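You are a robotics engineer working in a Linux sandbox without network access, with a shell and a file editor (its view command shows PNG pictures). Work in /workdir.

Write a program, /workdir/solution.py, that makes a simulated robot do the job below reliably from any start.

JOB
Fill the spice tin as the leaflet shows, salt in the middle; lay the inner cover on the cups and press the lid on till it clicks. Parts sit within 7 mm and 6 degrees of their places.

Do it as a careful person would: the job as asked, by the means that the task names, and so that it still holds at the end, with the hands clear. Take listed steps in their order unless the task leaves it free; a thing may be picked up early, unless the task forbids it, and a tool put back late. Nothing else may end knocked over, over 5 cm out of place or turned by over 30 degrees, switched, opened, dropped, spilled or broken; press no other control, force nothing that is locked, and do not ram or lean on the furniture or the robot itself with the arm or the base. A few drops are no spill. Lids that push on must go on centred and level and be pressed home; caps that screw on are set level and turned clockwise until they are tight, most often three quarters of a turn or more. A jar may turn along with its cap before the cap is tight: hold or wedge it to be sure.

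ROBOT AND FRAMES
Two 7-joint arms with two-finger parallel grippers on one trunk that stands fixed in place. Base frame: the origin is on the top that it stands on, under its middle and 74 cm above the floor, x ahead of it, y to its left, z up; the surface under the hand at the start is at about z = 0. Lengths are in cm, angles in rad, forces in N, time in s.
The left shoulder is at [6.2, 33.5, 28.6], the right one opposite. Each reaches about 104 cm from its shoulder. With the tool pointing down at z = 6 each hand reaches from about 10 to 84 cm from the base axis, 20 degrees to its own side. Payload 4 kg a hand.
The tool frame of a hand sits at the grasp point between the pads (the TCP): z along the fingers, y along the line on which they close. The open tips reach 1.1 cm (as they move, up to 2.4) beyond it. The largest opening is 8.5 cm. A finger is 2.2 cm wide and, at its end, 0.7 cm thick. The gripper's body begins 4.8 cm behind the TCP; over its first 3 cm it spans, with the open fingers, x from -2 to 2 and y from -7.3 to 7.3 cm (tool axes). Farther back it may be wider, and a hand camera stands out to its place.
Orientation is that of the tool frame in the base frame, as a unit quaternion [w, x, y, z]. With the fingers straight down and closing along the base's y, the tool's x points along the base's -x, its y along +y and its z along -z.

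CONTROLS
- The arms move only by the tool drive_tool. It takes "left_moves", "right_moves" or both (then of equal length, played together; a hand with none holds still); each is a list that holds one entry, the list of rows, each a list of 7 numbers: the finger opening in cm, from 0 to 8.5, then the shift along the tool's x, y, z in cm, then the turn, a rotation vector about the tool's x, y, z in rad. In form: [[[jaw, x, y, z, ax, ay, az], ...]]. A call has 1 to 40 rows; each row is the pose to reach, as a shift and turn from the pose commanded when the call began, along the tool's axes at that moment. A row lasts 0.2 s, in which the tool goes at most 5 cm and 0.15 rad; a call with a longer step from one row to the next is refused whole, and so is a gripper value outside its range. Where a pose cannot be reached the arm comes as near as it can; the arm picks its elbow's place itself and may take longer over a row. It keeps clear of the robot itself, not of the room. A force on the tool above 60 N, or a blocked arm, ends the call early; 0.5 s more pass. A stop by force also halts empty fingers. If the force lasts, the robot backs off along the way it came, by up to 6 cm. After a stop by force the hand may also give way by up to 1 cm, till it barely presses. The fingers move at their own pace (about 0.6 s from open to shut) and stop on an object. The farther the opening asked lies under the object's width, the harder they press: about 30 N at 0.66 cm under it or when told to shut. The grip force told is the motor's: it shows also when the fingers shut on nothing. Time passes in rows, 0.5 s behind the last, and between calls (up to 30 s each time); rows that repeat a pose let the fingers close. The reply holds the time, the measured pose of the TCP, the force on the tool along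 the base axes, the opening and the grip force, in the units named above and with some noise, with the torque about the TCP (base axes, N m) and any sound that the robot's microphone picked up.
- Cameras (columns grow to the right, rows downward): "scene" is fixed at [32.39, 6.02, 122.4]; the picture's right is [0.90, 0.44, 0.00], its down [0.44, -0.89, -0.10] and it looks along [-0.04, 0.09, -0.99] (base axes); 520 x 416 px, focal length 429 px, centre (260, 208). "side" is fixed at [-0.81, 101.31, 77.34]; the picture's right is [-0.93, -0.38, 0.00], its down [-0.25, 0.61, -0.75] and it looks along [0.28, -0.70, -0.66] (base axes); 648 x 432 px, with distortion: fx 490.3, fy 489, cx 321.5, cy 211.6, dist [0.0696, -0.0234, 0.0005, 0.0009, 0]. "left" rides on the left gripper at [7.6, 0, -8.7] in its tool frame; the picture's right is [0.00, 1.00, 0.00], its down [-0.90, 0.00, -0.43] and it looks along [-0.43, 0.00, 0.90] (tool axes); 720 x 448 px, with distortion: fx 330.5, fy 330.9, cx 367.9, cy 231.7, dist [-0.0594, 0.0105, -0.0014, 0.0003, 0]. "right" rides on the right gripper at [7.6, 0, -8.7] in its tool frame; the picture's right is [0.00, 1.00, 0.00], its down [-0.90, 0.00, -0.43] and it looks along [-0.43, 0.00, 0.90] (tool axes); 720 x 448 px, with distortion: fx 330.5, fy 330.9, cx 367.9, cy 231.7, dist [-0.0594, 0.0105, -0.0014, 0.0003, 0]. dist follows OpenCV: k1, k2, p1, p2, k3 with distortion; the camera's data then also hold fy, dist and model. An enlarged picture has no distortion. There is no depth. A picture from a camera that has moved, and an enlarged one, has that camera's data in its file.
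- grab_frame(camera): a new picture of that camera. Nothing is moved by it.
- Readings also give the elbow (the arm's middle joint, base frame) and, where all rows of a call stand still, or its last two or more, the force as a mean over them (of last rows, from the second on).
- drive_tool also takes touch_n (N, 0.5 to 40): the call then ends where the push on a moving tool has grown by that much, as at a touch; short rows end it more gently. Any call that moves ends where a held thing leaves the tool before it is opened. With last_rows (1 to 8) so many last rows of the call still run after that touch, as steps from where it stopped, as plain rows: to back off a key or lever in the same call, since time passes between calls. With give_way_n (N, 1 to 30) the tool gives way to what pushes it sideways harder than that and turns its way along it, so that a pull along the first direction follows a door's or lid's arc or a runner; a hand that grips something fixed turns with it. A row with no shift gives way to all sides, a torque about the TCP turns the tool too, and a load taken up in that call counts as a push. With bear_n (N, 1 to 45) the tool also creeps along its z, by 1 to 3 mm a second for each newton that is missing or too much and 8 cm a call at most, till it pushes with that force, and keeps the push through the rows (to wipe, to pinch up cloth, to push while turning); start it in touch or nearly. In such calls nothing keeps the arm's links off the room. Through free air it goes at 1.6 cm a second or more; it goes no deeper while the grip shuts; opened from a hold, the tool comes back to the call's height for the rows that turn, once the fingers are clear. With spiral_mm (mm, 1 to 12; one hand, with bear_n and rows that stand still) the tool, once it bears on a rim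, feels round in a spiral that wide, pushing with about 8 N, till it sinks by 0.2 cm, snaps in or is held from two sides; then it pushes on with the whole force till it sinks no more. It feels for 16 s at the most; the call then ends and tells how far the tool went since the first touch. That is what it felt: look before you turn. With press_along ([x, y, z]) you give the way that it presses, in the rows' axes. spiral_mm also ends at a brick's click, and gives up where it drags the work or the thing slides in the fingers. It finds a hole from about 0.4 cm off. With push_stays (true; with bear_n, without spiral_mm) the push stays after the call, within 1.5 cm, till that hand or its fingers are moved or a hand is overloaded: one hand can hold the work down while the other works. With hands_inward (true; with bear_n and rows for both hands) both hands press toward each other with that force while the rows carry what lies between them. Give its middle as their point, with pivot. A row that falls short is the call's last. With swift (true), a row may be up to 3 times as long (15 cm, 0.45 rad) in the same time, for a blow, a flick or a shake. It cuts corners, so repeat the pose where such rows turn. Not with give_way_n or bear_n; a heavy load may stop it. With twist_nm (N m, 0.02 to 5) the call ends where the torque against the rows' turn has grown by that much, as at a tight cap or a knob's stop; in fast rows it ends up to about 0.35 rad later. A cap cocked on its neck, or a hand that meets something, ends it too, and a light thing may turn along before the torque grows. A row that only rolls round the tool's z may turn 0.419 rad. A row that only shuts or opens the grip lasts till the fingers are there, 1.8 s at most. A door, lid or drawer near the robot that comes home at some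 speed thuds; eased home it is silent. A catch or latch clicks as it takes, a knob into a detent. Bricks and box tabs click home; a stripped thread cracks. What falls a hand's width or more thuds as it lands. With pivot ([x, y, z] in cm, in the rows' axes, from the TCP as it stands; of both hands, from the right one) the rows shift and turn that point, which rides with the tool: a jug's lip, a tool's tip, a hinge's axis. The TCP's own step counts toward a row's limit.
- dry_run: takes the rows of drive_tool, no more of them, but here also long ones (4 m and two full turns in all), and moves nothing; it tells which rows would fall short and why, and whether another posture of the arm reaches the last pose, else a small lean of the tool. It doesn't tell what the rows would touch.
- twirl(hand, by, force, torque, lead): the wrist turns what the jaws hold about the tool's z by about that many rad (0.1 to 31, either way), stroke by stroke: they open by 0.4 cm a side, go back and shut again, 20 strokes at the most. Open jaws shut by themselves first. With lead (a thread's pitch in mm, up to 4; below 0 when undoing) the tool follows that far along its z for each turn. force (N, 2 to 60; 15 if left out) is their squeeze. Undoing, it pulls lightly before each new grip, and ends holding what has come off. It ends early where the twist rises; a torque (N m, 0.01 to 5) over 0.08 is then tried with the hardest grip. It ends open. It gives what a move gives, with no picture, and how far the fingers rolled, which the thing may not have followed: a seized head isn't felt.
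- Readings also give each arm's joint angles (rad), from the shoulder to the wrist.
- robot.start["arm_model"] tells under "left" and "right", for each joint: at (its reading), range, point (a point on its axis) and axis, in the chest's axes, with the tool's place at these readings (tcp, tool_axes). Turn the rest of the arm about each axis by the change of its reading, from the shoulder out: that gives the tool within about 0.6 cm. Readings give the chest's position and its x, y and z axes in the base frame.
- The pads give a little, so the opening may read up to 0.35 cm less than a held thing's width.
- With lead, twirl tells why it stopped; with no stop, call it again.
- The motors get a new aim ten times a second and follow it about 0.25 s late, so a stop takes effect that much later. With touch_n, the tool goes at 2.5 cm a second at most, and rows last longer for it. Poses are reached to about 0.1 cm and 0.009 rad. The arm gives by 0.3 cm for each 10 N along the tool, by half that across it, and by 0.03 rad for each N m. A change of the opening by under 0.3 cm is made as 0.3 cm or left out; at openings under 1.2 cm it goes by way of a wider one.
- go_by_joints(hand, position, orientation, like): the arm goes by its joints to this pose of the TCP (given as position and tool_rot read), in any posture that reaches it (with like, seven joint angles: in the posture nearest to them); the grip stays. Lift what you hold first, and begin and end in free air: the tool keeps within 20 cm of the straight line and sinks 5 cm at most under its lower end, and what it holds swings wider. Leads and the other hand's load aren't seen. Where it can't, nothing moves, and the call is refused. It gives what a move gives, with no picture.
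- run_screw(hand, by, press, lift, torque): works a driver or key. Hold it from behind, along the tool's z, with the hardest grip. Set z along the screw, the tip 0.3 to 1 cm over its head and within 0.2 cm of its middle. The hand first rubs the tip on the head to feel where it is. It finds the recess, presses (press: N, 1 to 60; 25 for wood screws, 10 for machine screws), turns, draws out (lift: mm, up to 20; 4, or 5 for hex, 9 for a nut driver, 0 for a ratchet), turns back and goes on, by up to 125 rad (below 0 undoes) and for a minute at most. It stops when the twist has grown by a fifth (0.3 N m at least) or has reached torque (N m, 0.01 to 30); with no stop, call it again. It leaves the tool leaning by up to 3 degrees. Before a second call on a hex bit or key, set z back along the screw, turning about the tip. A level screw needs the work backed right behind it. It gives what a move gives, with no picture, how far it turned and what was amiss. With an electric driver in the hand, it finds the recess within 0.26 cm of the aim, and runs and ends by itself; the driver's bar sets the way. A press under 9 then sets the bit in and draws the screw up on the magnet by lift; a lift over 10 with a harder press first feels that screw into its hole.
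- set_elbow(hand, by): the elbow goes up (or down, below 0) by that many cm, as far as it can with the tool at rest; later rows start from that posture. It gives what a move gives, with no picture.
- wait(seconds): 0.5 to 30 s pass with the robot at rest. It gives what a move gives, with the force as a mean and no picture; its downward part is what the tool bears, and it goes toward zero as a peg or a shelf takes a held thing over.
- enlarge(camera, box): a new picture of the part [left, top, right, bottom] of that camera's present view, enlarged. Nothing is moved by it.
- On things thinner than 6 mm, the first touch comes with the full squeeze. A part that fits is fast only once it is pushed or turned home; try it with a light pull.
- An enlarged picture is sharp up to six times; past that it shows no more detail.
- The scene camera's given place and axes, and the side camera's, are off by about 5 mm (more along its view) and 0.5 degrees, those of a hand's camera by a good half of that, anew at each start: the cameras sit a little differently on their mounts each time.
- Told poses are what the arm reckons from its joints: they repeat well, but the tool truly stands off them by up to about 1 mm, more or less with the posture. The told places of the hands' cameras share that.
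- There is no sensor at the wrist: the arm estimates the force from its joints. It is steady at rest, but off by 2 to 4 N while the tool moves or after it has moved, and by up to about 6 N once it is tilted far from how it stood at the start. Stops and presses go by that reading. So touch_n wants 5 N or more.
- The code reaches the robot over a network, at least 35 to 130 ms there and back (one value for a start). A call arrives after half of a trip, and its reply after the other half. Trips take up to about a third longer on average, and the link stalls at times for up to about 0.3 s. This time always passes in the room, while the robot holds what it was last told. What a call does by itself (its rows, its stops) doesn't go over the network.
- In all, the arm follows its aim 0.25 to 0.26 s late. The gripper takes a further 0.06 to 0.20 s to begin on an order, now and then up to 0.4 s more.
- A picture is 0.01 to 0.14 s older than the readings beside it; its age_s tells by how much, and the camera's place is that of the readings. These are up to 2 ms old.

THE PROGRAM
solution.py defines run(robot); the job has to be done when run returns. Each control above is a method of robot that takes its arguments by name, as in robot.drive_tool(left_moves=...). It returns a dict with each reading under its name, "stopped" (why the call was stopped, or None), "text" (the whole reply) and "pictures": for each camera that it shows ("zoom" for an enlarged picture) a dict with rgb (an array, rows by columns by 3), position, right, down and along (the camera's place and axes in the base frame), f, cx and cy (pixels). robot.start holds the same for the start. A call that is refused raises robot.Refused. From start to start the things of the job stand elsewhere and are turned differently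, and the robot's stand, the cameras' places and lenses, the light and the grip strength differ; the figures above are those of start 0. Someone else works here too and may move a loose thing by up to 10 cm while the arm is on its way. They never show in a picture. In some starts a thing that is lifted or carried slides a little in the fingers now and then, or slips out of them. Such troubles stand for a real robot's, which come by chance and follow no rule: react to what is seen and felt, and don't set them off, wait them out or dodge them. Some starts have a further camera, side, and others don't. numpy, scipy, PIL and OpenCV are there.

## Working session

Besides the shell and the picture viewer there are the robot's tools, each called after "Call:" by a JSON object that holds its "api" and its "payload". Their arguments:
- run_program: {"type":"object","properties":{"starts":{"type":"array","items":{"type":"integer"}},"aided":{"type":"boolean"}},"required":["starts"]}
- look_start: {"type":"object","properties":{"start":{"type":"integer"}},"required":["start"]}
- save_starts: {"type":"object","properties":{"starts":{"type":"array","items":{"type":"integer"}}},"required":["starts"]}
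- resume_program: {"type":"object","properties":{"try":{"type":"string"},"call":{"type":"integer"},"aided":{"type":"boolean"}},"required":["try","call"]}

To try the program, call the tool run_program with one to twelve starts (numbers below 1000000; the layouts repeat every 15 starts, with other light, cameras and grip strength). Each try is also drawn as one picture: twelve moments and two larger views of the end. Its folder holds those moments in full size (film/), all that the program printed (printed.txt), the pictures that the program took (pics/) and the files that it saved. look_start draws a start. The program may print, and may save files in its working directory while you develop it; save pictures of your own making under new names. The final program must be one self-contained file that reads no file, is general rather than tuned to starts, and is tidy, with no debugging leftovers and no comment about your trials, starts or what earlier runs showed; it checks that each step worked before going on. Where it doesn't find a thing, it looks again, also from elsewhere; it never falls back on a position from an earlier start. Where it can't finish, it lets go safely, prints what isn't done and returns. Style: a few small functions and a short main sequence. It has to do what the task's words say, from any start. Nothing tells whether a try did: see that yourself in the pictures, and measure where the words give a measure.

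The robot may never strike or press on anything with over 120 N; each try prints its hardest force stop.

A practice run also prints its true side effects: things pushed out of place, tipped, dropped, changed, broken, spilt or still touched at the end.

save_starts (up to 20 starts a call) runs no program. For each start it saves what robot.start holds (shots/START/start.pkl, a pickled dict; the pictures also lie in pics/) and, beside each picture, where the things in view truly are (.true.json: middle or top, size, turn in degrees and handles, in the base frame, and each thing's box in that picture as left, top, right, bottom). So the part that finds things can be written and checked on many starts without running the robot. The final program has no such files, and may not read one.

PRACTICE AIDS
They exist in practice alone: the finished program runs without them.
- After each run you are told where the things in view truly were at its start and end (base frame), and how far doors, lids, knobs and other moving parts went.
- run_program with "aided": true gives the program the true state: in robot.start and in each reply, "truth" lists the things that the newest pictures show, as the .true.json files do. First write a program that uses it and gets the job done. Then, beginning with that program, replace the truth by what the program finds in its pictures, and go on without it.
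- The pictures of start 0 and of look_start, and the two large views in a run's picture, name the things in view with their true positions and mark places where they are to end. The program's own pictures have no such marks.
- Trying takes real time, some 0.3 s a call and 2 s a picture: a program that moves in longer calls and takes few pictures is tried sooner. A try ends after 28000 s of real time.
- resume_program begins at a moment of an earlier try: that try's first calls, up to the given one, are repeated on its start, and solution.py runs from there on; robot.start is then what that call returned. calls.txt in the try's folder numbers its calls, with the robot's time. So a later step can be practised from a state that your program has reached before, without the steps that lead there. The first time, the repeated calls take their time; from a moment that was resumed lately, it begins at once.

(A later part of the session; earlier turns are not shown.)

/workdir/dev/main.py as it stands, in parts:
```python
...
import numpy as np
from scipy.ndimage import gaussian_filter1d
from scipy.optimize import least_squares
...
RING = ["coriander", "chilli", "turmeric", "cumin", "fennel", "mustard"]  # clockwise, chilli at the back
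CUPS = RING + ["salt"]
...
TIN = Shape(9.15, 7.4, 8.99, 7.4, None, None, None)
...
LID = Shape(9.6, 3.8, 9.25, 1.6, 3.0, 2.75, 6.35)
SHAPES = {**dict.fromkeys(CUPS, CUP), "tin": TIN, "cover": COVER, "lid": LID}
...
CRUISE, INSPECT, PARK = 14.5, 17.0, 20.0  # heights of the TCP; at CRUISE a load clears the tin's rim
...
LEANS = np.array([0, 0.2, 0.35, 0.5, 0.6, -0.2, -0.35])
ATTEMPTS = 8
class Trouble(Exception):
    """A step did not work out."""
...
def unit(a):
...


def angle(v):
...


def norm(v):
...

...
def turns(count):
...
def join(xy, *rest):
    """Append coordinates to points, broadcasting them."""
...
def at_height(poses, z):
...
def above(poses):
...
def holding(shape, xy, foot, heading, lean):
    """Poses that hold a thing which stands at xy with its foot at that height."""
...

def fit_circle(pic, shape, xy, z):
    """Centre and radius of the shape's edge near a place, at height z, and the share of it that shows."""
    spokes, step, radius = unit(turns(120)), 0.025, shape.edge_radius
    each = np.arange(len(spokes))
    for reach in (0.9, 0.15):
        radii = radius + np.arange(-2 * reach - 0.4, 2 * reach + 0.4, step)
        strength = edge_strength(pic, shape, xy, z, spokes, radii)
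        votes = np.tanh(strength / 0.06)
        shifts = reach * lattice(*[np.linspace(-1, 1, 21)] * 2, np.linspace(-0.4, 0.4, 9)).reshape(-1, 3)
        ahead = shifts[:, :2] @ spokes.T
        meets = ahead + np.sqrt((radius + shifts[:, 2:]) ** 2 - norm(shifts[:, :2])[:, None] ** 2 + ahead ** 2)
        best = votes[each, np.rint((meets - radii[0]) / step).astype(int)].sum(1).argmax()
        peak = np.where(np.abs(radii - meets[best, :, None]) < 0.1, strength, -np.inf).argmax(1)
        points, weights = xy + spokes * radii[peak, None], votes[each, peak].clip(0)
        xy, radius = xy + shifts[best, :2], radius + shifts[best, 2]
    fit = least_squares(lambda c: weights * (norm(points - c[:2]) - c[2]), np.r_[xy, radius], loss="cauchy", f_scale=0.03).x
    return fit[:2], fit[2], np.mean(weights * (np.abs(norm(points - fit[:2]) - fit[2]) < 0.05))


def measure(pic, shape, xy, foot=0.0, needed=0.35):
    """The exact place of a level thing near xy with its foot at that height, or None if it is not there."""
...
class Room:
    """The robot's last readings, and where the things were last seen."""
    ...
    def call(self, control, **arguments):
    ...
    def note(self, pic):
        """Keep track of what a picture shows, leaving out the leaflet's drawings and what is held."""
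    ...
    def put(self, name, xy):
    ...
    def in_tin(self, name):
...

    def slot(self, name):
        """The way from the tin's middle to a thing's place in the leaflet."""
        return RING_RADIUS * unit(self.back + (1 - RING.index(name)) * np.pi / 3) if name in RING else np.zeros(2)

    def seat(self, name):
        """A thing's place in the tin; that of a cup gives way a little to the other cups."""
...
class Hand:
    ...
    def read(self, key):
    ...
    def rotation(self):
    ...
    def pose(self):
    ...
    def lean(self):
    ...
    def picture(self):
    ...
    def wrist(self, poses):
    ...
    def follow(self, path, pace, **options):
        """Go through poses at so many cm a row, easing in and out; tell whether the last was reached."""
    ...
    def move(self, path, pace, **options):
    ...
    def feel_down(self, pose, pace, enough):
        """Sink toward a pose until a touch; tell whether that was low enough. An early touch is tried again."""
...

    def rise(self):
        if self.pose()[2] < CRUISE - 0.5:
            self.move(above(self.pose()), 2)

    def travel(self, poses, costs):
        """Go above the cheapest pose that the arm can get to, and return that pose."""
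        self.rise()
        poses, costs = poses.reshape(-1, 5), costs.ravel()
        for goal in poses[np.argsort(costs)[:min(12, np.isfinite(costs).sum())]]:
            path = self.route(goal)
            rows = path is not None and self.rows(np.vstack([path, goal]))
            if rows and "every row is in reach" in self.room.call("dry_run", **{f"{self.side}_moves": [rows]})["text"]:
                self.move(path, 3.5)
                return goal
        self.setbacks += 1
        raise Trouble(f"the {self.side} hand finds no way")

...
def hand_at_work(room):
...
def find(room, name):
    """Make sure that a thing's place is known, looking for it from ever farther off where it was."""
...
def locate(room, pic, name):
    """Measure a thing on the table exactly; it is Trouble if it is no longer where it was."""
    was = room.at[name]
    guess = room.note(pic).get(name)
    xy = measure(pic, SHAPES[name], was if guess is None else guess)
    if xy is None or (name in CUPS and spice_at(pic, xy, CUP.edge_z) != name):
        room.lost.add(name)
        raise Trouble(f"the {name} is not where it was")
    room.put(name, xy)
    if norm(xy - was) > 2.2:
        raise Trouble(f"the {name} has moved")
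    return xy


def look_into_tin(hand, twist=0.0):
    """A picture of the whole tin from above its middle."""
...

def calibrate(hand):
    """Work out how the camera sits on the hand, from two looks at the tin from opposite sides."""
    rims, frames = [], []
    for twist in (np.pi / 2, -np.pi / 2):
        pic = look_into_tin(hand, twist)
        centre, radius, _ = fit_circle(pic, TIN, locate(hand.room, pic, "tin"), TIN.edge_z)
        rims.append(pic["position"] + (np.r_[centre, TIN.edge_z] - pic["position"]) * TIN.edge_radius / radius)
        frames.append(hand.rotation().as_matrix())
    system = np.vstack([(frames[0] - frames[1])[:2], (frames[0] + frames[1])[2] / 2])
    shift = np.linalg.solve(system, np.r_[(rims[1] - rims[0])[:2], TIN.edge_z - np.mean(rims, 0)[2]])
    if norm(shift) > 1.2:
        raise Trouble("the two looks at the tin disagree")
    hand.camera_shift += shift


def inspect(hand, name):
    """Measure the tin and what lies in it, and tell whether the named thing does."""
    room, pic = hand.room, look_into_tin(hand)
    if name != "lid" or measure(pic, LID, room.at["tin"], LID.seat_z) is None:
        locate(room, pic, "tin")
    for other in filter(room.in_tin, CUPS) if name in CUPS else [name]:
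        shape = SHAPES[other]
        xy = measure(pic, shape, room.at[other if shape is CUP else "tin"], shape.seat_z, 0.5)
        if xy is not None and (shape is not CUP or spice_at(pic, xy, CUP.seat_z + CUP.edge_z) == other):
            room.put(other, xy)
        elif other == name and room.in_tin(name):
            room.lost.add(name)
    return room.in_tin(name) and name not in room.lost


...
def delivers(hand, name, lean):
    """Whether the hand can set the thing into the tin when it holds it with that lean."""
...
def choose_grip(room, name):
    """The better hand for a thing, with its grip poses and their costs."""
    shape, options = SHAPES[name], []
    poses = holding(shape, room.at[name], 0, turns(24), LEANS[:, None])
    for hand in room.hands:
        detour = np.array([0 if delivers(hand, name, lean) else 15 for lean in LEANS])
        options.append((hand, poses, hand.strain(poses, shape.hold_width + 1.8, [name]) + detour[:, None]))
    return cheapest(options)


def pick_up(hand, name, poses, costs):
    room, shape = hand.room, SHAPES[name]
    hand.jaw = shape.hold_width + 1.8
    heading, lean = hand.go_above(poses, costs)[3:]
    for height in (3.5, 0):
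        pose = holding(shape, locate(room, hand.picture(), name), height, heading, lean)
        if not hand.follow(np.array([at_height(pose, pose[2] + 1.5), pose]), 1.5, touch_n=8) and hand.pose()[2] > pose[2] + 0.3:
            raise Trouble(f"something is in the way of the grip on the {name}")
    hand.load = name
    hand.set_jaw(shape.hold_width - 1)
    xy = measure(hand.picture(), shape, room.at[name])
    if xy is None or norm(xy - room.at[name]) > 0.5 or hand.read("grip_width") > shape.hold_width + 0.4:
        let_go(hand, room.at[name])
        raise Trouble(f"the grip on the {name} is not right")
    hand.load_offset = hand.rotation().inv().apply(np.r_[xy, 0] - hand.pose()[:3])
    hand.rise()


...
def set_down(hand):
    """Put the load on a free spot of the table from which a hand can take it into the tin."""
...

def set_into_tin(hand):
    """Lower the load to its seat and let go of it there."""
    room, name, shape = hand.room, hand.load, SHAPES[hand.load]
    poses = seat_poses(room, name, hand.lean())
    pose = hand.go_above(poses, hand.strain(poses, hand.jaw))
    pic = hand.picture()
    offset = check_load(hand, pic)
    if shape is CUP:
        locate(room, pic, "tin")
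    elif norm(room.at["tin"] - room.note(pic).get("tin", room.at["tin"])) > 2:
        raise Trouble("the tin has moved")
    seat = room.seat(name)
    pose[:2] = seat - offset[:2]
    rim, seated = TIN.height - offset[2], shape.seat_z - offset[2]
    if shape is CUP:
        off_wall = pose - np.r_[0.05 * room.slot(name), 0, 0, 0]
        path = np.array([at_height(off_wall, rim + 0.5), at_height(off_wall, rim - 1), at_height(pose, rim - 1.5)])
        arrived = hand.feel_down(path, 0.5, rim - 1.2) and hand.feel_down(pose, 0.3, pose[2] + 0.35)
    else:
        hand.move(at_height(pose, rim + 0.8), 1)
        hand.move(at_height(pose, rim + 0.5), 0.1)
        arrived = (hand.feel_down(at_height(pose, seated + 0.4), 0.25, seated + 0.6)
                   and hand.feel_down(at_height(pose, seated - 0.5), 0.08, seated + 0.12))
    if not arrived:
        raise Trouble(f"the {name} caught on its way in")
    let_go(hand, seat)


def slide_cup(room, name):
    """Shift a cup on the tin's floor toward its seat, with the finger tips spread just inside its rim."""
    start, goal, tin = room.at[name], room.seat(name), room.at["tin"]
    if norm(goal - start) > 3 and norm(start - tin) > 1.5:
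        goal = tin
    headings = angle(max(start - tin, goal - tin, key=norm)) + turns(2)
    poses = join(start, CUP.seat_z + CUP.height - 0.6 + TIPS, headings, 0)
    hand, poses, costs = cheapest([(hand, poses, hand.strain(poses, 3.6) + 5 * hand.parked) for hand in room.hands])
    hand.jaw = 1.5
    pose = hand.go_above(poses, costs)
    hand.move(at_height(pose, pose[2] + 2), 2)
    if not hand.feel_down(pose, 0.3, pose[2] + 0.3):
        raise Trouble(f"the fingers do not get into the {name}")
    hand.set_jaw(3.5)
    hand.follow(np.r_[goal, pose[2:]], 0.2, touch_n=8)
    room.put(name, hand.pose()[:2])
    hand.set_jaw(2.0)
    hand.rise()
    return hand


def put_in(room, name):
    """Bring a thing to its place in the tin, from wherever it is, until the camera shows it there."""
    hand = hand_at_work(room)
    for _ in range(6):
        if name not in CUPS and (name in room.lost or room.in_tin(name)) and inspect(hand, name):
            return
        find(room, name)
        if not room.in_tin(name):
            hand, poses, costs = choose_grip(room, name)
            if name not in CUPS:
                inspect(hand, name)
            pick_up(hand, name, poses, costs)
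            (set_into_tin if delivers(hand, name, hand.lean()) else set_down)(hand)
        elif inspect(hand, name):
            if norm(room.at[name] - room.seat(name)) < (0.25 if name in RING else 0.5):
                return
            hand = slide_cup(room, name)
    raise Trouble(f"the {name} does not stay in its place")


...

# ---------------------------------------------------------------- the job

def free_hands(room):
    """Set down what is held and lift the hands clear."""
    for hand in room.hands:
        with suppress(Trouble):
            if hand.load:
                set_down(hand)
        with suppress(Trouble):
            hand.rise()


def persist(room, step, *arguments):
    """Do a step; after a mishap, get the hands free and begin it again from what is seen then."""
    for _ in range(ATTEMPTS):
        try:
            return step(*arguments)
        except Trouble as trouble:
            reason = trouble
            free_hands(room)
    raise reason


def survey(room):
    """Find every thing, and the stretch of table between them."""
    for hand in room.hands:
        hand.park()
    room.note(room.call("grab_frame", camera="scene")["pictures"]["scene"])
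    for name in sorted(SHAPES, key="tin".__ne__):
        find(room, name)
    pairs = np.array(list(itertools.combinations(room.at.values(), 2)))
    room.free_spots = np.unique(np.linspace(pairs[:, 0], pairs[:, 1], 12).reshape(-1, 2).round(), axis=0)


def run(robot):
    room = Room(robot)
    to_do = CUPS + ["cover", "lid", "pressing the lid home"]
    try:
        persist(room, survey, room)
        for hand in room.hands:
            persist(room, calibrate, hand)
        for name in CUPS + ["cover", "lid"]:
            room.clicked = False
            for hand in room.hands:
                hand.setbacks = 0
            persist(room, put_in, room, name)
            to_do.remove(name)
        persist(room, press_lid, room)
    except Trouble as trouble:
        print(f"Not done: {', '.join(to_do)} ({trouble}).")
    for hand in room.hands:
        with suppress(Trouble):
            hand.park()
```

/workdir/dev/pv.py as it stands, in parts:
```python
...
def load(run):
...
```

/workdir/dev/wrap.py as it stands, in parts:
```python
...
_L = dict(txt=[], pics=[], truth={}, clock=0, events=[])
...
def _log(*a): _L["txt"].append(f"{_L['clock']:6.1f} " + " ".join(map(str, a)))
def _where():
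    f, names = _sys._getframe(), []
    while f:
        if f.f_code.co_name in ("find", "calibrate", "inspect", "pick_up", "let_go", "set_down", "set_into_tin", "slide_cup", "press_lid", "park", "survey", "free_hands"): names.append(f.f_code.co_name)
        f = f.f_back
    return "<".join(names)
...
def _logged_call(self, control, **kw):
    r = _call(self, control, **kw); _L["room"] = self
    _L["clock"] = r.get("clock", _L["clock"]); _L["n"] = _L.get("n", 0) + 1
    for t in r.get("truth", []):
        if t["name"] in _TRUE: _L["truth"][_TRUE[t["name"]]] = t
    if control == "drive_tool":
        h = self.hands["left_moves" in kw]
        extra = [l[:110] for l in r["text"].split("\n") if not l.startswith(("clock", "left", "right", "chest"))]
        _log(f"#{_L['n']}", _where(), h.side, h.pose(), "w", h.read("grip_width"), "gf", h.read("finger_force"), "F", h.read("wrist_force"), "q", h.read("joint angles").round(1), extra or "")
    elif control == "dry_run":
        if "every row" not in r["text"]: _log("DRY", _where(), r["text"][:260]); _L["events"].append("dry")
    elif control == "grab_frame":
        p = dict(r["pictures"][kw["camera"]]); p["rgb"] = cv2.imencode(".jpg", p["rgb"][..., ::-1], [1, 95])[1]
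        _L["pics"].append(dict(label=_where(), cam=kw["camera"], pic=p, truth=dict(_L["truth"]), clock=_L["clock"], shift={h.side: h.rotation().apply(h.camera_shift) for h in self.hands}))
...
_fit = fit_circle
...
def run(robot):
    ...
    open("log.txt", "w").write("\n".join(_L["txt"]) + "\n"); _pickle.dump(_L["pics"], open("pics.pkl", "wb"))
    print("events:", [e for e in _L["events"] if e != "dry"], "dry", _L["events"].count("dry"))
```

```bash
cd /workdir/dev; cp main.py main_v2.py; python3 - <<'E'
s=open('main.py').read()
def rep(a,b):
    global s
    assert s.count(a)==1,(s.count(a),a)
    s=s.replace(a,b)
def between(a,b,new):
    global s
    i=s.index(a); j=s.index(b,i); s=s[:i]+new+s[j:]
rep("from scipy.ndimage import gaussian_filter1d","from scipy.ndimage import gaussian_filter1d, maximum_filter1d")
rep("def fit_circle(pic, shape, xy, z):","def fit_circle(pic, shape, xy, z, reaches=(0.9, 0.15)):")
rep("    for reach in (0.9, 0.15):","    for reach in reaches:")
rep("""        best = votes[each, np.rint((meets - radii[0]) / step).astype(int)].sum(1).argmax()
""","""        widened = maximum_filter1d(votes, 1 + 2 * int(reach / 40 / step))
        best = widened[each, np.rint((meets - radii[0]) / step).astype(int)].sum(1).argmax()
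""")
between("def calibrate(hand):","def inspect(hand, name):",'''def calibrate(hand):
    """Work out how the camera sits on the hand, from three looks at the tin with the hand turned between."""
    room, terms, misses = hand.room, [], []
    for twist in (np.pi / 2, 0, -np.pi / 2):
        pic = look_into_tin(hand, twist)
        centre, radius, share = fit_circle(pic, TIN, room.at["tin"], TIN.edge_z, (2.2, 0.5, 0.15))
        if share < 0.5:
            room.lost.add("tin")
            room.note(pic)
            raise Trouble("the tin is not where it was")
        rim = pic["position"] + (np.r_[centre, TIN.edge_z] - pic["position"]) * TIN.edge_radius / radius
        terms += [np.c_[hand.rotation().as_matrix(), -np.eye(3, 2)]]
        misses += [np.r_[0, 0, TIN.edge_z] - rim]
    terms, misses = np.vstack(terms), np.concatenate(misses)
    shift, tin = np.split(np.linalg.lstsq(terms, misses, rcond=None)[0], [3])
    if np.abs(terms @ np.r_[shift, tin] - misses).max() > 0.2:
        raise Trouble("the looks at the tin disagree")
    hand.camera_shift += shift
    room.put("tin", tin)


''')
rep('''    def rise(self):
        if self.pose()[2] < CRUISE - 0.5:
            self.move(above(self.pose()), 2)
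''','''    def settle(self, pose):
        """Go to a pose and take out what the arm falls short by."""
        self.move(pose, 1)
        for _ in range(4):
            if norm(self.pose()[:2] - pose[:2]) > 0.04:
                self.move(pose, 0.1)

    def rise(self):
        if self.pose()[2] < CRUISE - 0.5:
            self.move(above(self.pose()), 2)

    def raise_elbow(self):
        """Bring the elbow back over the line from shoulder to wrist, where the planning takes it to be."""
        aside = unit(angle(self.wrist(self.pose())) + np.pi / 2)
        if abs((self.read("elbow") - self.shoulder)[:2] @ aside) > 12:
            self.room.call("set_elbow", hand=self.side, by=30)
''')
rep('''        self.rise()
        poses, costs = poses.reshape(-1, 5), costs.ravel()
''','''        self.rise()
        self.raise_elbow()
        poses, costs = poses.reshape(-1, 5), costs.ravel()
''')
rep('''    def slot(self, name):''','''    def foot(self, name):
        return SHAPES[name].seat_z if self.in_tin(name) else 0

    def slot(self, name):''')
rep('''    """Measure a thing on the table exactly; it is Trouble if it is no longer where it was."""
    was = room.at[name]
    guess = room.note(pic).get(name)
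    xy = measure(pic, SHAPES[name], was if guess is None else guess)
''','''    """Measure a thing exactly; it is Trouble if it is no longer where it was."""
    was, foot = room.at[name], room.foot(name)
    xy = measure(pic, SHAPES[name], was if foot else room.note(pic).get(name, was), foot)
''')
rep("poses = holding(shape, room.at[name], 0, turns(24), LEANS[:, None])","poses = holding(shape, room.at[name], room.foot(name), turns(24), LEANS[:, None])")
rep('''    room, shape = hand.room, SHAPES[name]
    hand.jaw = shape.hold_width + 1.8
''','''    room, shape, foot = hand.room, SHAPES[name], hand.room.foot(name)
    hand.jaw = shape.hold_width + 1.8
''')
rep("pose = holding(shape, locate(room, hand.picture(), name), height, heading, lean)","pose = holding(shape, locate(room, hand.picture(), name), foot + height, heading, lean)")
rep("xy = measure(hand.picture(), shape, room.at[name])","xy = measure(hand.picture(), shape, room.at[name], foot)")
rep("np.r_[xy, 0] - hand.pose()[:3])","np.r_[xy, foot] - hand.pose()[:3])")
between('''    else:
        hand.move(at_height(pose, rim + 0.8), 1)''','''    if not arrived:''','''    else:
        hand.settle(at_height(pose, rim + 0.6))
        arrived = hand.feel_down(at_height(pose, seated + 0.25), 0.2, seated + 0.45) and (
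            press_home(hand) if shape is LID else hand.feel_down(at_height(pose, seated - 0.5), 0.08, seated + 0.12))
''')
rep('''def set_into_tin(hand):''','''def press_home(hand):
    """Push the held lid straight down, harder each time, and tell whether it clicked."""
    for force in (25, 35, 45):
        if not hand.room.clicked:
            hand.follow(hand.pose() - [0, 0, 2.5, 0, 0], 0.1, touch_n=force)
    return hand.room.clicked


def set_into_tin(hand):''')
rep("hand.follow(np.r_[goal, pose[2:]], 0.2, touch_n=8)","hand.follow(np.r_[goal + 0.2 * unit(angle(goal - start)), pose[2:]], 0.2, touch_n=8)")
between("def put_in(room, name):","# ---------------------------------------------------------------- the job",'''def fetch(room, name):
    """Take a thing into the tin, or to where it can be taken on from, and return the hand that did."""
    hand, poses, costs = choose_grip(room, name)
    if name not in CUPS:
        inspect(hand, name)
    pick_up(hand, name, poses, costs)
    (set_into_tin if delivers(hand, name, hand.lean()) else set_down)(hand)
    return hand


def put_in(room, name):
    """Bring a cup to its place in the tin, from wherever it is, until the camera shows it there."""
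    hand = hand_at_work(room)
    for _ in range(6):
        find(room, name)
        if not room.in_tin(name):
            hand = fetch(room, name)
        elif inspect(hand, name):
            if norm(room.at[name] - room.seat(name)) < (0.25 if name in RING else 0.5):
                return
            hand = slide_cup(room, name)
    raise Trouble(f"the {name} does not stay in its place")


def put_on(room, name):
    """Lay the cover on the cups, or press the lid on till it clicks, and see that it sits there."""
    hand = hand_at_work(room)
    for _ in range(4):
        if (name in room.lost or room.in_tin(name)) and inspect(hand, name) and (name == "cover" or room.clicked):
            return
        if room.clicked:
            break
        find(room, name)
        hand = fetch(room, name)
    raise Trouble(f"the {name} is not seen in its place")


''')
between("def free_hands(room):","def survey(room):",'''def free_hands(room):
    """Set down what is held and lift the hands clear."""
    for hand in room.hands:
        if hand.load:
            set_down(hand)
        hand.rise()


def persist(room, step, *arguments):
    """Do a step; after a mishap, get the hands free and begin it again from what is seen then."""
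    for hand in room.hands:
        hand.setbacks = 0
    for _ in range(ATTEMPTS):
        try:
            free_hands(room)
            return step(*arguments)
        except Trouble as trouble:
            reason = trouble
    raise reason


''')
i=s.index("def run(robot):")
s=s[:i]+'''def run(robot):
    room, to_do = Room(robot), CUPS + ["cover", "lid"]
    try:
        persist(room, survey, room)
        for hand in room.hands:
            persist(room, calibrate, hand)
        while to_do:
            room.clicked = False
            persist(room, put_in if to_do[0] in CUPS else put_on, room, to_do[0])
            to_do.pop(0)
    except Trouble as trouble:
        print(f"Not in place: {', '.join(to_do)} ({trouble}).")
    for hand in room.hands:
        with suppress(Trouble):
            persist(room, hand.park)
'''
open('main.py','w').write(s)

w=open('wrap.py').read()
w=w.replace("def fit_circle(pic, shape, xy, z):\n    c, r, q = _fit(pic, shape, xy, z)","def fit_circle(pic, shape, xy, z, *a):\n    c, r, q = _fit(pic, shape, xy, z, *a)")
w=w.replace('"press_lid", ','"press_home", "settle", ')
w=w.replace('''"q", h.read("joint angles").round(1), extra or "")''','''"q", h.read("joint angles").round(1), "el %.0f" % ((h.read("elbow") - h.shoulder)[:2] @ unit(angle(h.wrist(h.pose())) + np.pi / 2)), extra or "")''')
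w=w.replace('''if control == "drive_tool":
        h = self.hands["left_moves" in kw]''','''if control in ("drive_tool", "set_elbow"):
        h = self.hands["left_moves" in kw or kw.get("hand") == "left"]
        if control == "set_elbow": _log("ELBOW"); _L["elbow"] = _L.get("elbow", 0) + 1''')
w=w.replace('''"dry", _L["events"].count("dry"))''','''"dry", _L["events"].count("dry"), "elbow", _L.get("elbow", 0))''')
open('wrap.py','w').write(w)
E
python3 -c "import main" && cat main.py wrap.py > ../solution.py; python3 - <<'E'
import sys; sys.path.insert(0,'/workdir/dev')
import pickle,numpy as np,cv2,time
from main import *
np.set_printoptions(suppress=True,precision=2)
# coarse fit robustness on saved tin looks with artificial camera errors
rng=np.random.default_rng(0); bad=0;n=0
for s in (2,3,4,7,8,9):
    D=pickle.load(open(f'/workdir/runs/017_start{s}/two.pkl','rb'))
    for d in D:
        if d['name']!='tin' or d['z']!=17: continue
        pic=dict(d['pic']); pic['rgb']=cv2.imdecode(pic['rgb'],1)[...,::-1].copy(); p0=np.array(pic['position'])
        pic['position']=p0
        c0,r0,q0=fit_circle(pic,TIN,np.array(d['true'][:2]),7.4)
        rim0=(np.r_[c0,7.4]-p0)*8.99/r0
        for k in range(3):
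            e=rng.normal(size=3)*[0.4,0.4,0.5]; pic['position']=p0+e
            t=time.time(); c,r,q=fit_circle(pic,TIN,np.array(d['true'][:2])+rng.normal(size=2)*0.6,7.4,(2.2,0.5,0.15)); t=time.time()-t
            rim=(np.r_[c,7.4]-pic['position'])*8.99/r; n+=1
            if norm(rim-rim0)>0.05 or q<0.6: print(s,d['side'],e,rim-rim0,round(q,2),round(q0,2)); bad+=1
print(bad,n,t)
E
```

```text
7 right [0.48 0.25 0.28] [-0.41  0.44 -0.67] 0.38 0.98
1 93 0.07687640190124512
```

Call:
{"api": "run_program", "payload": {"starts": [2,3,5,6,7,8,9,10], "aided": true}}

```text
start 2: the program ran to its end; ended at 638 s after 352 calls; force stops 0; side effects: none; picture: runs/020_start2/film.png
truly, at the start (base frame, cm): spice tin middle [30.9, 19.6, 3.7], turned -97.0 degrees; salt cup middle [14.9, 45.2, 2.3], turned -92.0 degrees; turmeric cup middle [12.8, 11.3, 2.3], turned -114.0 degrees; chilli cup middle [34.4, 35.1, 2.3], turned -100.0 degrees; coriander cup middle [38.5, 3.1, 2.3], turned -101.0 degrees; mustard seed cup middle [39.2, 46.1, 2.3], turned -106.0 degrees; fennel cup middle [25.1, 36.0, 2.3], turned -70.0 degrees; cumin cup middle [16.5, -0.7, 2.3], turned -99.0 degrees; inner cover middle [20.9, 60.0, 1.0], turned -98.0 degrees; window lid middle [40.5, -19.8, 1.9], turned -98.0 degrees; leaflet middle [57.4, 31.7, 13.3], turned -97.0 degrees
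truly, at the end (base frame, cm): spice tin middle [32.2, 18.9, 3.7], turned -94.0 degrees; salt cup middle [32.2, 19.0, 2.7], turned -153.0 degrees; turmeric cup middle [34.7, 13.5, 2.7], turned -84.0 degrees; chilli cup middle [38.1, 18.2, 2.7], turned -106.0 degrees; coriander cup middle [35.0, 24.2, 2.7], turned 7.0 degrees; mustard seed cup middle [29.2, 24.1, 2.7], turned 177.0 degrees; fennel cup middle [26.2, 19.3, 2.7], turned -71.0 degrees; cumin cup middle [28.7, 14.0, 2.7], turned -106.0 degrees; inner cover middle [32.2, 18.9, 5.9], turned 171.0 degrees; window lid middle [32.2, 18.9, 8.1], turned -53.0 degrees
events: ['110s the chilli has slid in the fingers', '173s the turmeric is not in the fingers', 'slide turmeric 4.91', 'slide turmeric 5.81', 'slide turmeric 5.82', 'slide turmeric 1.28', '342s the cumin is not where it was'] dry 0 elbow 0

start 3: the program ran to its end; ended at 585 s after 345 calls; force stops 0; side effects: none; picture: runs/020_start3/film.png
truly, at the start (base frame, cm): spice tin middle [31.1, 19.9, 3.7], turned -83.0 degrees; salt cup middle [19.6, 42.9, 2.3], turned -85.0 degrees; turmeric cup middle [22.4, 4.2, 2.3], turned -75.0 degrees; chilli cup middle [33.6, 35.4, 2.3], turned -87.0 degrees; coriander cup middle [35.2, 4.5, 2.3], turned -97.0 degrees; mustard seed cup middle [29.0, 44.1, 2.3], turned -106.0 degrees; fennel cup middle [11.7, 23.6, 2.3], turned -92.0 degrees; cumin cup middle [13.1, 7.0, 2.3], turned -99.0 degrees; inner cover middle [28.2, 59.1, 1.0], turned -98.0 degrees; window lid middle [32.2, -19.4, 1.9], turned -96.0 degrees; leaflet middle [57.4, 29.5, 13.3], turned -81.0 degrees
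truly, at the end (base frame, cm): spice tin middle [31.2, 19.9, 3.7], turned -83.0 degrees; salt cup middle [31.3, 20.2, 2.7], turned -145.0 degrees; turmeric cup middle [34.0, 14.7, 2.7], turned -74.0 degrees; chilli cup middle [37.2, 19.6, 2.7], turned 170.0 degrees; coriander cup middle [34.3, 25.1, 2.7], turned 6.0 degrees; mustard seed cup middle [28.1, 25.1, 2.7], turned 147.0 degrees; fennel cup middle [25.2, 20.0, 2.7], turned -78.0 degrees; cumin cup middle [28.1, 14.9, 2.7], turned -131.0 degrees; inner cover middle [31.3, 20.1, 5.9], turned -173.0 degrees; window lid middle [31.2, 19.9, 8.1], turned -65.0 degrees
events: ['69s the coriander is not in the fingers', '114s the chilli has moved', 'slide chilli 0.33', 'slide mustard 0.28', 'slide mustard 0.41', 'slide mustard 0.26', 'slide mustard 0.27', 'slide mustard 0.45', '410s the mustard does not stay in its place', 'slide mustard 0.25'] dry 3 elbow 1

start 5: the program ran to its end; ended at 1164 s after 715 calls; force stops 0; side effects: none; picture: runs/020_start5/film.png
truly, at the start (base frame, cm): spice tin middle [23.7, 12.6, 3.7], turned -137.0 degrees; salt cup middle [18.2, 35.0, 2.3], turned -118.0 degrees; turmeric cup middle [2.3, 15.8, 2.3], turned -112.0 degrees; chilli cup middle [36.0, 21.0, 2.3], turned -130.0 degrees; coriander cup middle [9.6, 5.7, 2.3], turned -157.0 degrees; mustard seed cup middle [41.1, 27.8, 2.3], turned -149.0 degrees; fennel cup middle [27.6, 29.2, 2.3], turned -133.0 degrees; cumin cup middle [-7.1, 9.3, 2.3], turned -126.0 degrees; inner cover middle [52.2, 41.8, 1.0], turned -169.0 degrees; window lid middle [-5.4, -19.2, 1.9], turned -140.0 degrees; leaflet middle [46.1, -0.9, 13.3], turned -139.0 degrees
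truly, at the end (base frame, cm): spice tin middle [23.7, 12.7, 3.7], turned -137.0 degrees; salt cup middle [23.0, 33.0, 2.3], turned -124.0 degrees; turmeric cup middle [22.0, 7.1, 2.7], turned 6.0 degrees; chilli cup middle [27.8, 8.5, 2.7], turned 153.0 degrees; coriander cup middle [29.5, 14.1, 2.7], turned -155.0 degrees; mustard seed cup middle [25.3, 18.5, 2.7], turned 121.0 degrees; fennel cup middle [19.7, 17.2, 2.7], turned -89.0 degrees; cumin cup middle [17.9, 11.4, 2.7], turned 128.0 degrees; inner cover middle [52.2, 41.8, 1.0], turned -169.0 degrees; window lid middle [-5.4, -19.2, 1.9], turned -140.0 degrees
Not in place: salt, cover, lid (the salt does not stay in its place).
events: ['138s the right hand finds no way', '343s the right hand finds no way', '343s the right hand finds no way', '485s the salt does not stay in its place', '621s the salt does not stay in its place', '756s the salt does not stay in its place', '890s the salt does not stay in its place', '1026s the salt does not stay in its place', '1160s the salt does not stay in its place'] dry 2 elbow 1

start 6: the program ran to its end; ended at 523 s after 278 calls; force stops 0; side effects: none; picture: runs/020_start6/film.png
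truly, at the start (base frame, cm): spice tin middle [29.8, 19.1, 3.7], turned -92.0 degrees; salt cup middle [16.5, 44.6, 2.3], turned -85.0 degrees; turmeric cup middle [11.7, 12.7, 2.3], turned -86.0 degrees; chilli cup middle [34.9, 36.0, 2.3], turned -96.0 degrees; coriander cup middle [20.7, 3.9, 2.3], turned -98.0 degrees; mustard seed cup middle [29.0, 44.5, 2.3], turned -86.0 degrees; fennel cup middle [21.6, 35.7, 2.3], turned -57.0 degrees; cumin cup middle [11.0, 0.8, 2.3], turned -66.0 degrees; inner cover middle [38.4, 60.9, 1.0], turned -120.0 degrees; window lid middle [26.0, -21.1, 1.9], turned -63.0 degrees; leaflet middle [62.3, 14.1, 13.3], turned -91.0 degrees
truly, at the end (base frame, cm): spice tin middle [29.8, 19.0, 3.7], turned -92.0 degrees; salt cup middle [29.9, 18.9, 2.7], turned -159.0 degrees; turmeric cup middle [32.7, 13.7, 2.7], turned -54.0 degrees; chilli cup middle [35.8, 18.9, 2.7], turned -98.0 degrees; coriander cup middle [32.8, 24.1, 2.7], turned -99.0 degrees; mustard seed cup middle [26.8, 24.1, 2.7], turned -133.0 degrees; fennel cup middle [23.8, 19.1, 2.7], turned -73.0 degrees; cumin cup middle [26.8, 13.9, 2.7], turned -173.0 degrees; inner cover middle [29.8, 19.0, 5.9], turned 165.0 degrees; window lid middle [29.8, 19.0, 8.1], turned -33.0 degrees
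events: ['469s the left hand finds no way'] dry 0 elbow 1

start 7: the program ran to its end; ended at 536 s after 314 calls; force stops 0; side effects: none; picture: runs/020_start7/film.png
truly, at the start (base frame, cm): spice tin middle [33.4, 20.0, 3.7], turned -92.0 degrees; salt cup middle [14.8, 44.2, 2.3], turned -69.0 degrees; turmeric cup middle [17.6, 10.9, 2.3], turned -114.0 degrees; chilli cup middle [35.7, 34.4, 2.3], turned -84.0 degrees; coriander cup middle [33.2, 3.3, 2.3], turned -83.0 degrees; mustard seed cup middle [23.9, 44.0, 2.3], turned -106.0 degrees; fennel cup middle [17.3, 23.0, 2.3], turned -73.0 degrees; cumin cup middle [16.2, 0.9, 2.3], turned -84.0 degrees; inner cover middle [38.0, 60.5, 1.0], turned -101.0 degrees; window lid middle [34.2, -22.4, 1.9], turned -123.0 degrees; leaflet middle [60.9, 21.7, 13.3], turned -95.0 degrees
truly, at the end (base frame, cm): spice tin middle [33.5, 20.0, 3.7], turned -92.0 degrees; salt cup middle [33.6, 20.0, 2.7], turned -149.0 degrees; turmeric cup middle [36.4, 14.8, 2.7], turned -71.0 degrees; chilli cup middle [39.5, 19.9, 2.7], turned -146.0 degrees; coriander cup middle [36.4, 25.1, 2.7], turned 37.0 degrees; mustard seed cup middle [30.6, 25.3, 2.7], turned 143.0 degrees; fennel cup middle [27.6, 20.2, 2.7], turned -81.0 degrees; cumin cup middle [30.6, 14.9, 2.7], turned -131.0 degrees; inner cover middle [33.6, 20.0, 5.9], turned -176.0 degrees; window lid middle [33.5, 20.0, 8.1], turned -78.0 degrees
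events: ['120s the chilli is not in the fingers', '137s the chilli is not in the fingers', '310s the mustard is not in the fingers', '354s the mustard is not in the fingers'] dry 0 elbow 0

start 8: the program ran to its end; ended at 1066 s after 674 calls; force stops 0; side effects: none; picture: runs/020_start8/film.png
truly, at the start (base frame, cm): spice tin middle [31.2, 19.4, 3.7], turned -91.0 degrees; salt cup middle [21.8, 46.0, 2.3], turned -54.0 degrees; turmeric cup middle [12.3, 15.5, 2.3], turned -102.0 degrees; chilli cup middle [38.7, 39.0, 2.3], turned -86.0 degrees; coriander cup middle [32.6, 3.7, 2.3], turned -87.0 degrees; mustard seed cup middle [34.0, 46.8, 2.3], turned -95.0 degrees; fennel cup middle [18.6, 34.0, 2.3], turned -87.0 degrees; cumin cup middle [17.1, -2.3, 2.3], turned -127.0 degrees; inner cover middle [41.0, 60.8, 1.0], turned -85.0 degrees; window lid middle [41.7, -15.8, 1.9], turned -86.0 degrees; leaflet middle [54.1, 22.9, 13.3], turned -92.0 degrees
truly, at the end (base frame, cm): spice tin middle [31.3, 19.5, 3.7], turned -91.0 degrees; salt cup middle [21.8, 46.0, 2.3], turned -54.0 degrees; turmeric cup middle [34.3, 14.4, 2.7], turned -57.0 degrees; chilli cup middle [37.3, 19.6, 2.7], turned -56.0 degrees; coriander cup middle [34.3, 24.8, 2.7], turned 20.0 degrees; mustard seed cup middle [34.0, 46.8, 2.3], turned -95.0 degrees; fennel cup middle [20.0, 34.0, 2.3], turned 92.0 degrees; cumin cup middle [28.3, 14.4, 2.7], turned -142.0 degrees; inner cover middle [41.0, 60.8, 1.0], turned -85.0 degrees; window lid middle [41.7, -15.8, 1.9], turned -86.0 degrees
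Not in place: fennel, mustard, salt, cover, lid (the fennel does not stay in its place).
events: ['192s the right hand finds no way', '192s the right hand finds no way', '350s the fennel does not stay in its place', '493s the fennel does not stay in its place', '636s the fennel does not stay in its place', '778s the fennel does not stay in its place', '920s the fennel does not stay in its place', '1063s the fennel does not stay in its place'] dry 24 elbow 1

start 9: the program ran to its end; ended at 433 s after 247 calls; force stops 0; side effects: none; picture: runs/020_start9/film.png
truly, at the start (base frame, cm): spice tin middle [31.6, 19.6, 3.7], turned -92.0 degrees; salt cup middle [13.6, 44.0, 2.3], turned -95.0 degrees; turmeric cup middle [13.2, 13.5, 2.3], turned -119.0 degrees; chilli cup middle [31.9, 34.7, 2.3], turned -115.0 degrees; coriander cup middle [34.3, 4.2, 2.3], turned -76.0 degrees; mustard seed cup middle [37.0, 45.3, 2.3], turned -65.0 degrees; fennel cup middle [15.6, 24.0, 2.3], turned -109.0 degrees; cumin cup middle [18.5, -4.0, 2.3], turned -87.0 degrees; inner cover middle [20.7, 60.4, 1.0], turned -89.0 degrees; window lid middle [29.7, -21.7, 1.9], turned -93.0 degrees; leaflet middle [57.6, 30.8, 13.3], turned -78.0 degrees
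truly, at the end (base frame, cm): spice tin middle [31.7, 19.7, 3.7], turned -92.0 degrees; salt cup middle [31.8, 19.7, 2.7], turned -172.0 degrees; turmeric cup middle [34.5, 14.4, 2.7], turned -72.0 degrees; chilli cup middle [37.7, 19.5, 2.7], turned -174.0 degrees; coriander cup middle [34.8, 24.8, 2.7], turned 44.0 degrees; mustard seed cup middle [28.8, 25.0, 2.7], turned -156.0 degrees; cumin cup middle [28.5, 14.6, 2.7], turned -86.0 degrees; inner cover middle [31.7, 19.7, 5.9], turned -178.0 degrees; window lid middle [31.7, 19.7, 8.1], turned -63.0 degrees
events: ['slide coriander 0.44'] dry 0 elbow 0

start 10: the program ran to its end; ended at 482 s after 265 calls; force stops 0; side effects: none; picture: runs/020_start10/film.png
truly, at the start (base frame, cm): spice tin middle [33.2, 20.9, 3.7], turned -87.0 degrees; salt cup middle [21.0, 43.5, 2.3], turned -77.0 degrees; turmeric cup middle [17.0, 14.0, 2.3], turned -60.0 degrees; chilli cup middle [40.1, 35.4, 2.3], turned -94.0 degrees; coriander cup middle [31.3, 4.8, 2.3], turned -64.0 degrees; mustard seed cup middle [31.3, 38.7, 2.3], turned -97.0 degrees; fennel cup middle [15.1, 25.3, 2.3], turned -101.0 degrees; cumin cup middle [14.0, 2.1, 2.3], turned -64.0 degrees; inner cover middle [21.0, 58.3, 1.0], turned -97.0 degrees; window lid middle [34.5, -21.6, 1.9], turned -82.0 degrees; leaflet middle [59.1, 13.2, 13.3], turned -91.0 degrees
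truly, at the end (base frame, cm): spice tin middle [33.3, 20.8, 3.7], turned -87.0 degrees; salt cup middle [33.3, 20.8, 2.7], turned -135.0 degrees; turmeric cup middle [36.2, 15.6, 2.7], turned -15.0 degrees; chilli cup middle [39.3, 20.7, 2.7], turned -124.0 degrees; coriander cup middle [36.5, 26.0, 2.7], turned 55.0 degrees; mustard seed cup middle [30.5, 26.0, 2.7], turned -173.0 degrees; fennel cup middle [27.3, 20.9, 2.7], turned -102.0 degrees; cumin cup middle [30.3, 15.7, 2.7], turned -155.0 degrees; inner cover middle [33.4, 20.8, 5.9], turned 173.0 degrees; window lid middle [33.3, 20.8, 8.1], turned -52.0 degrees
events: [] dry 0 elbow 1
```

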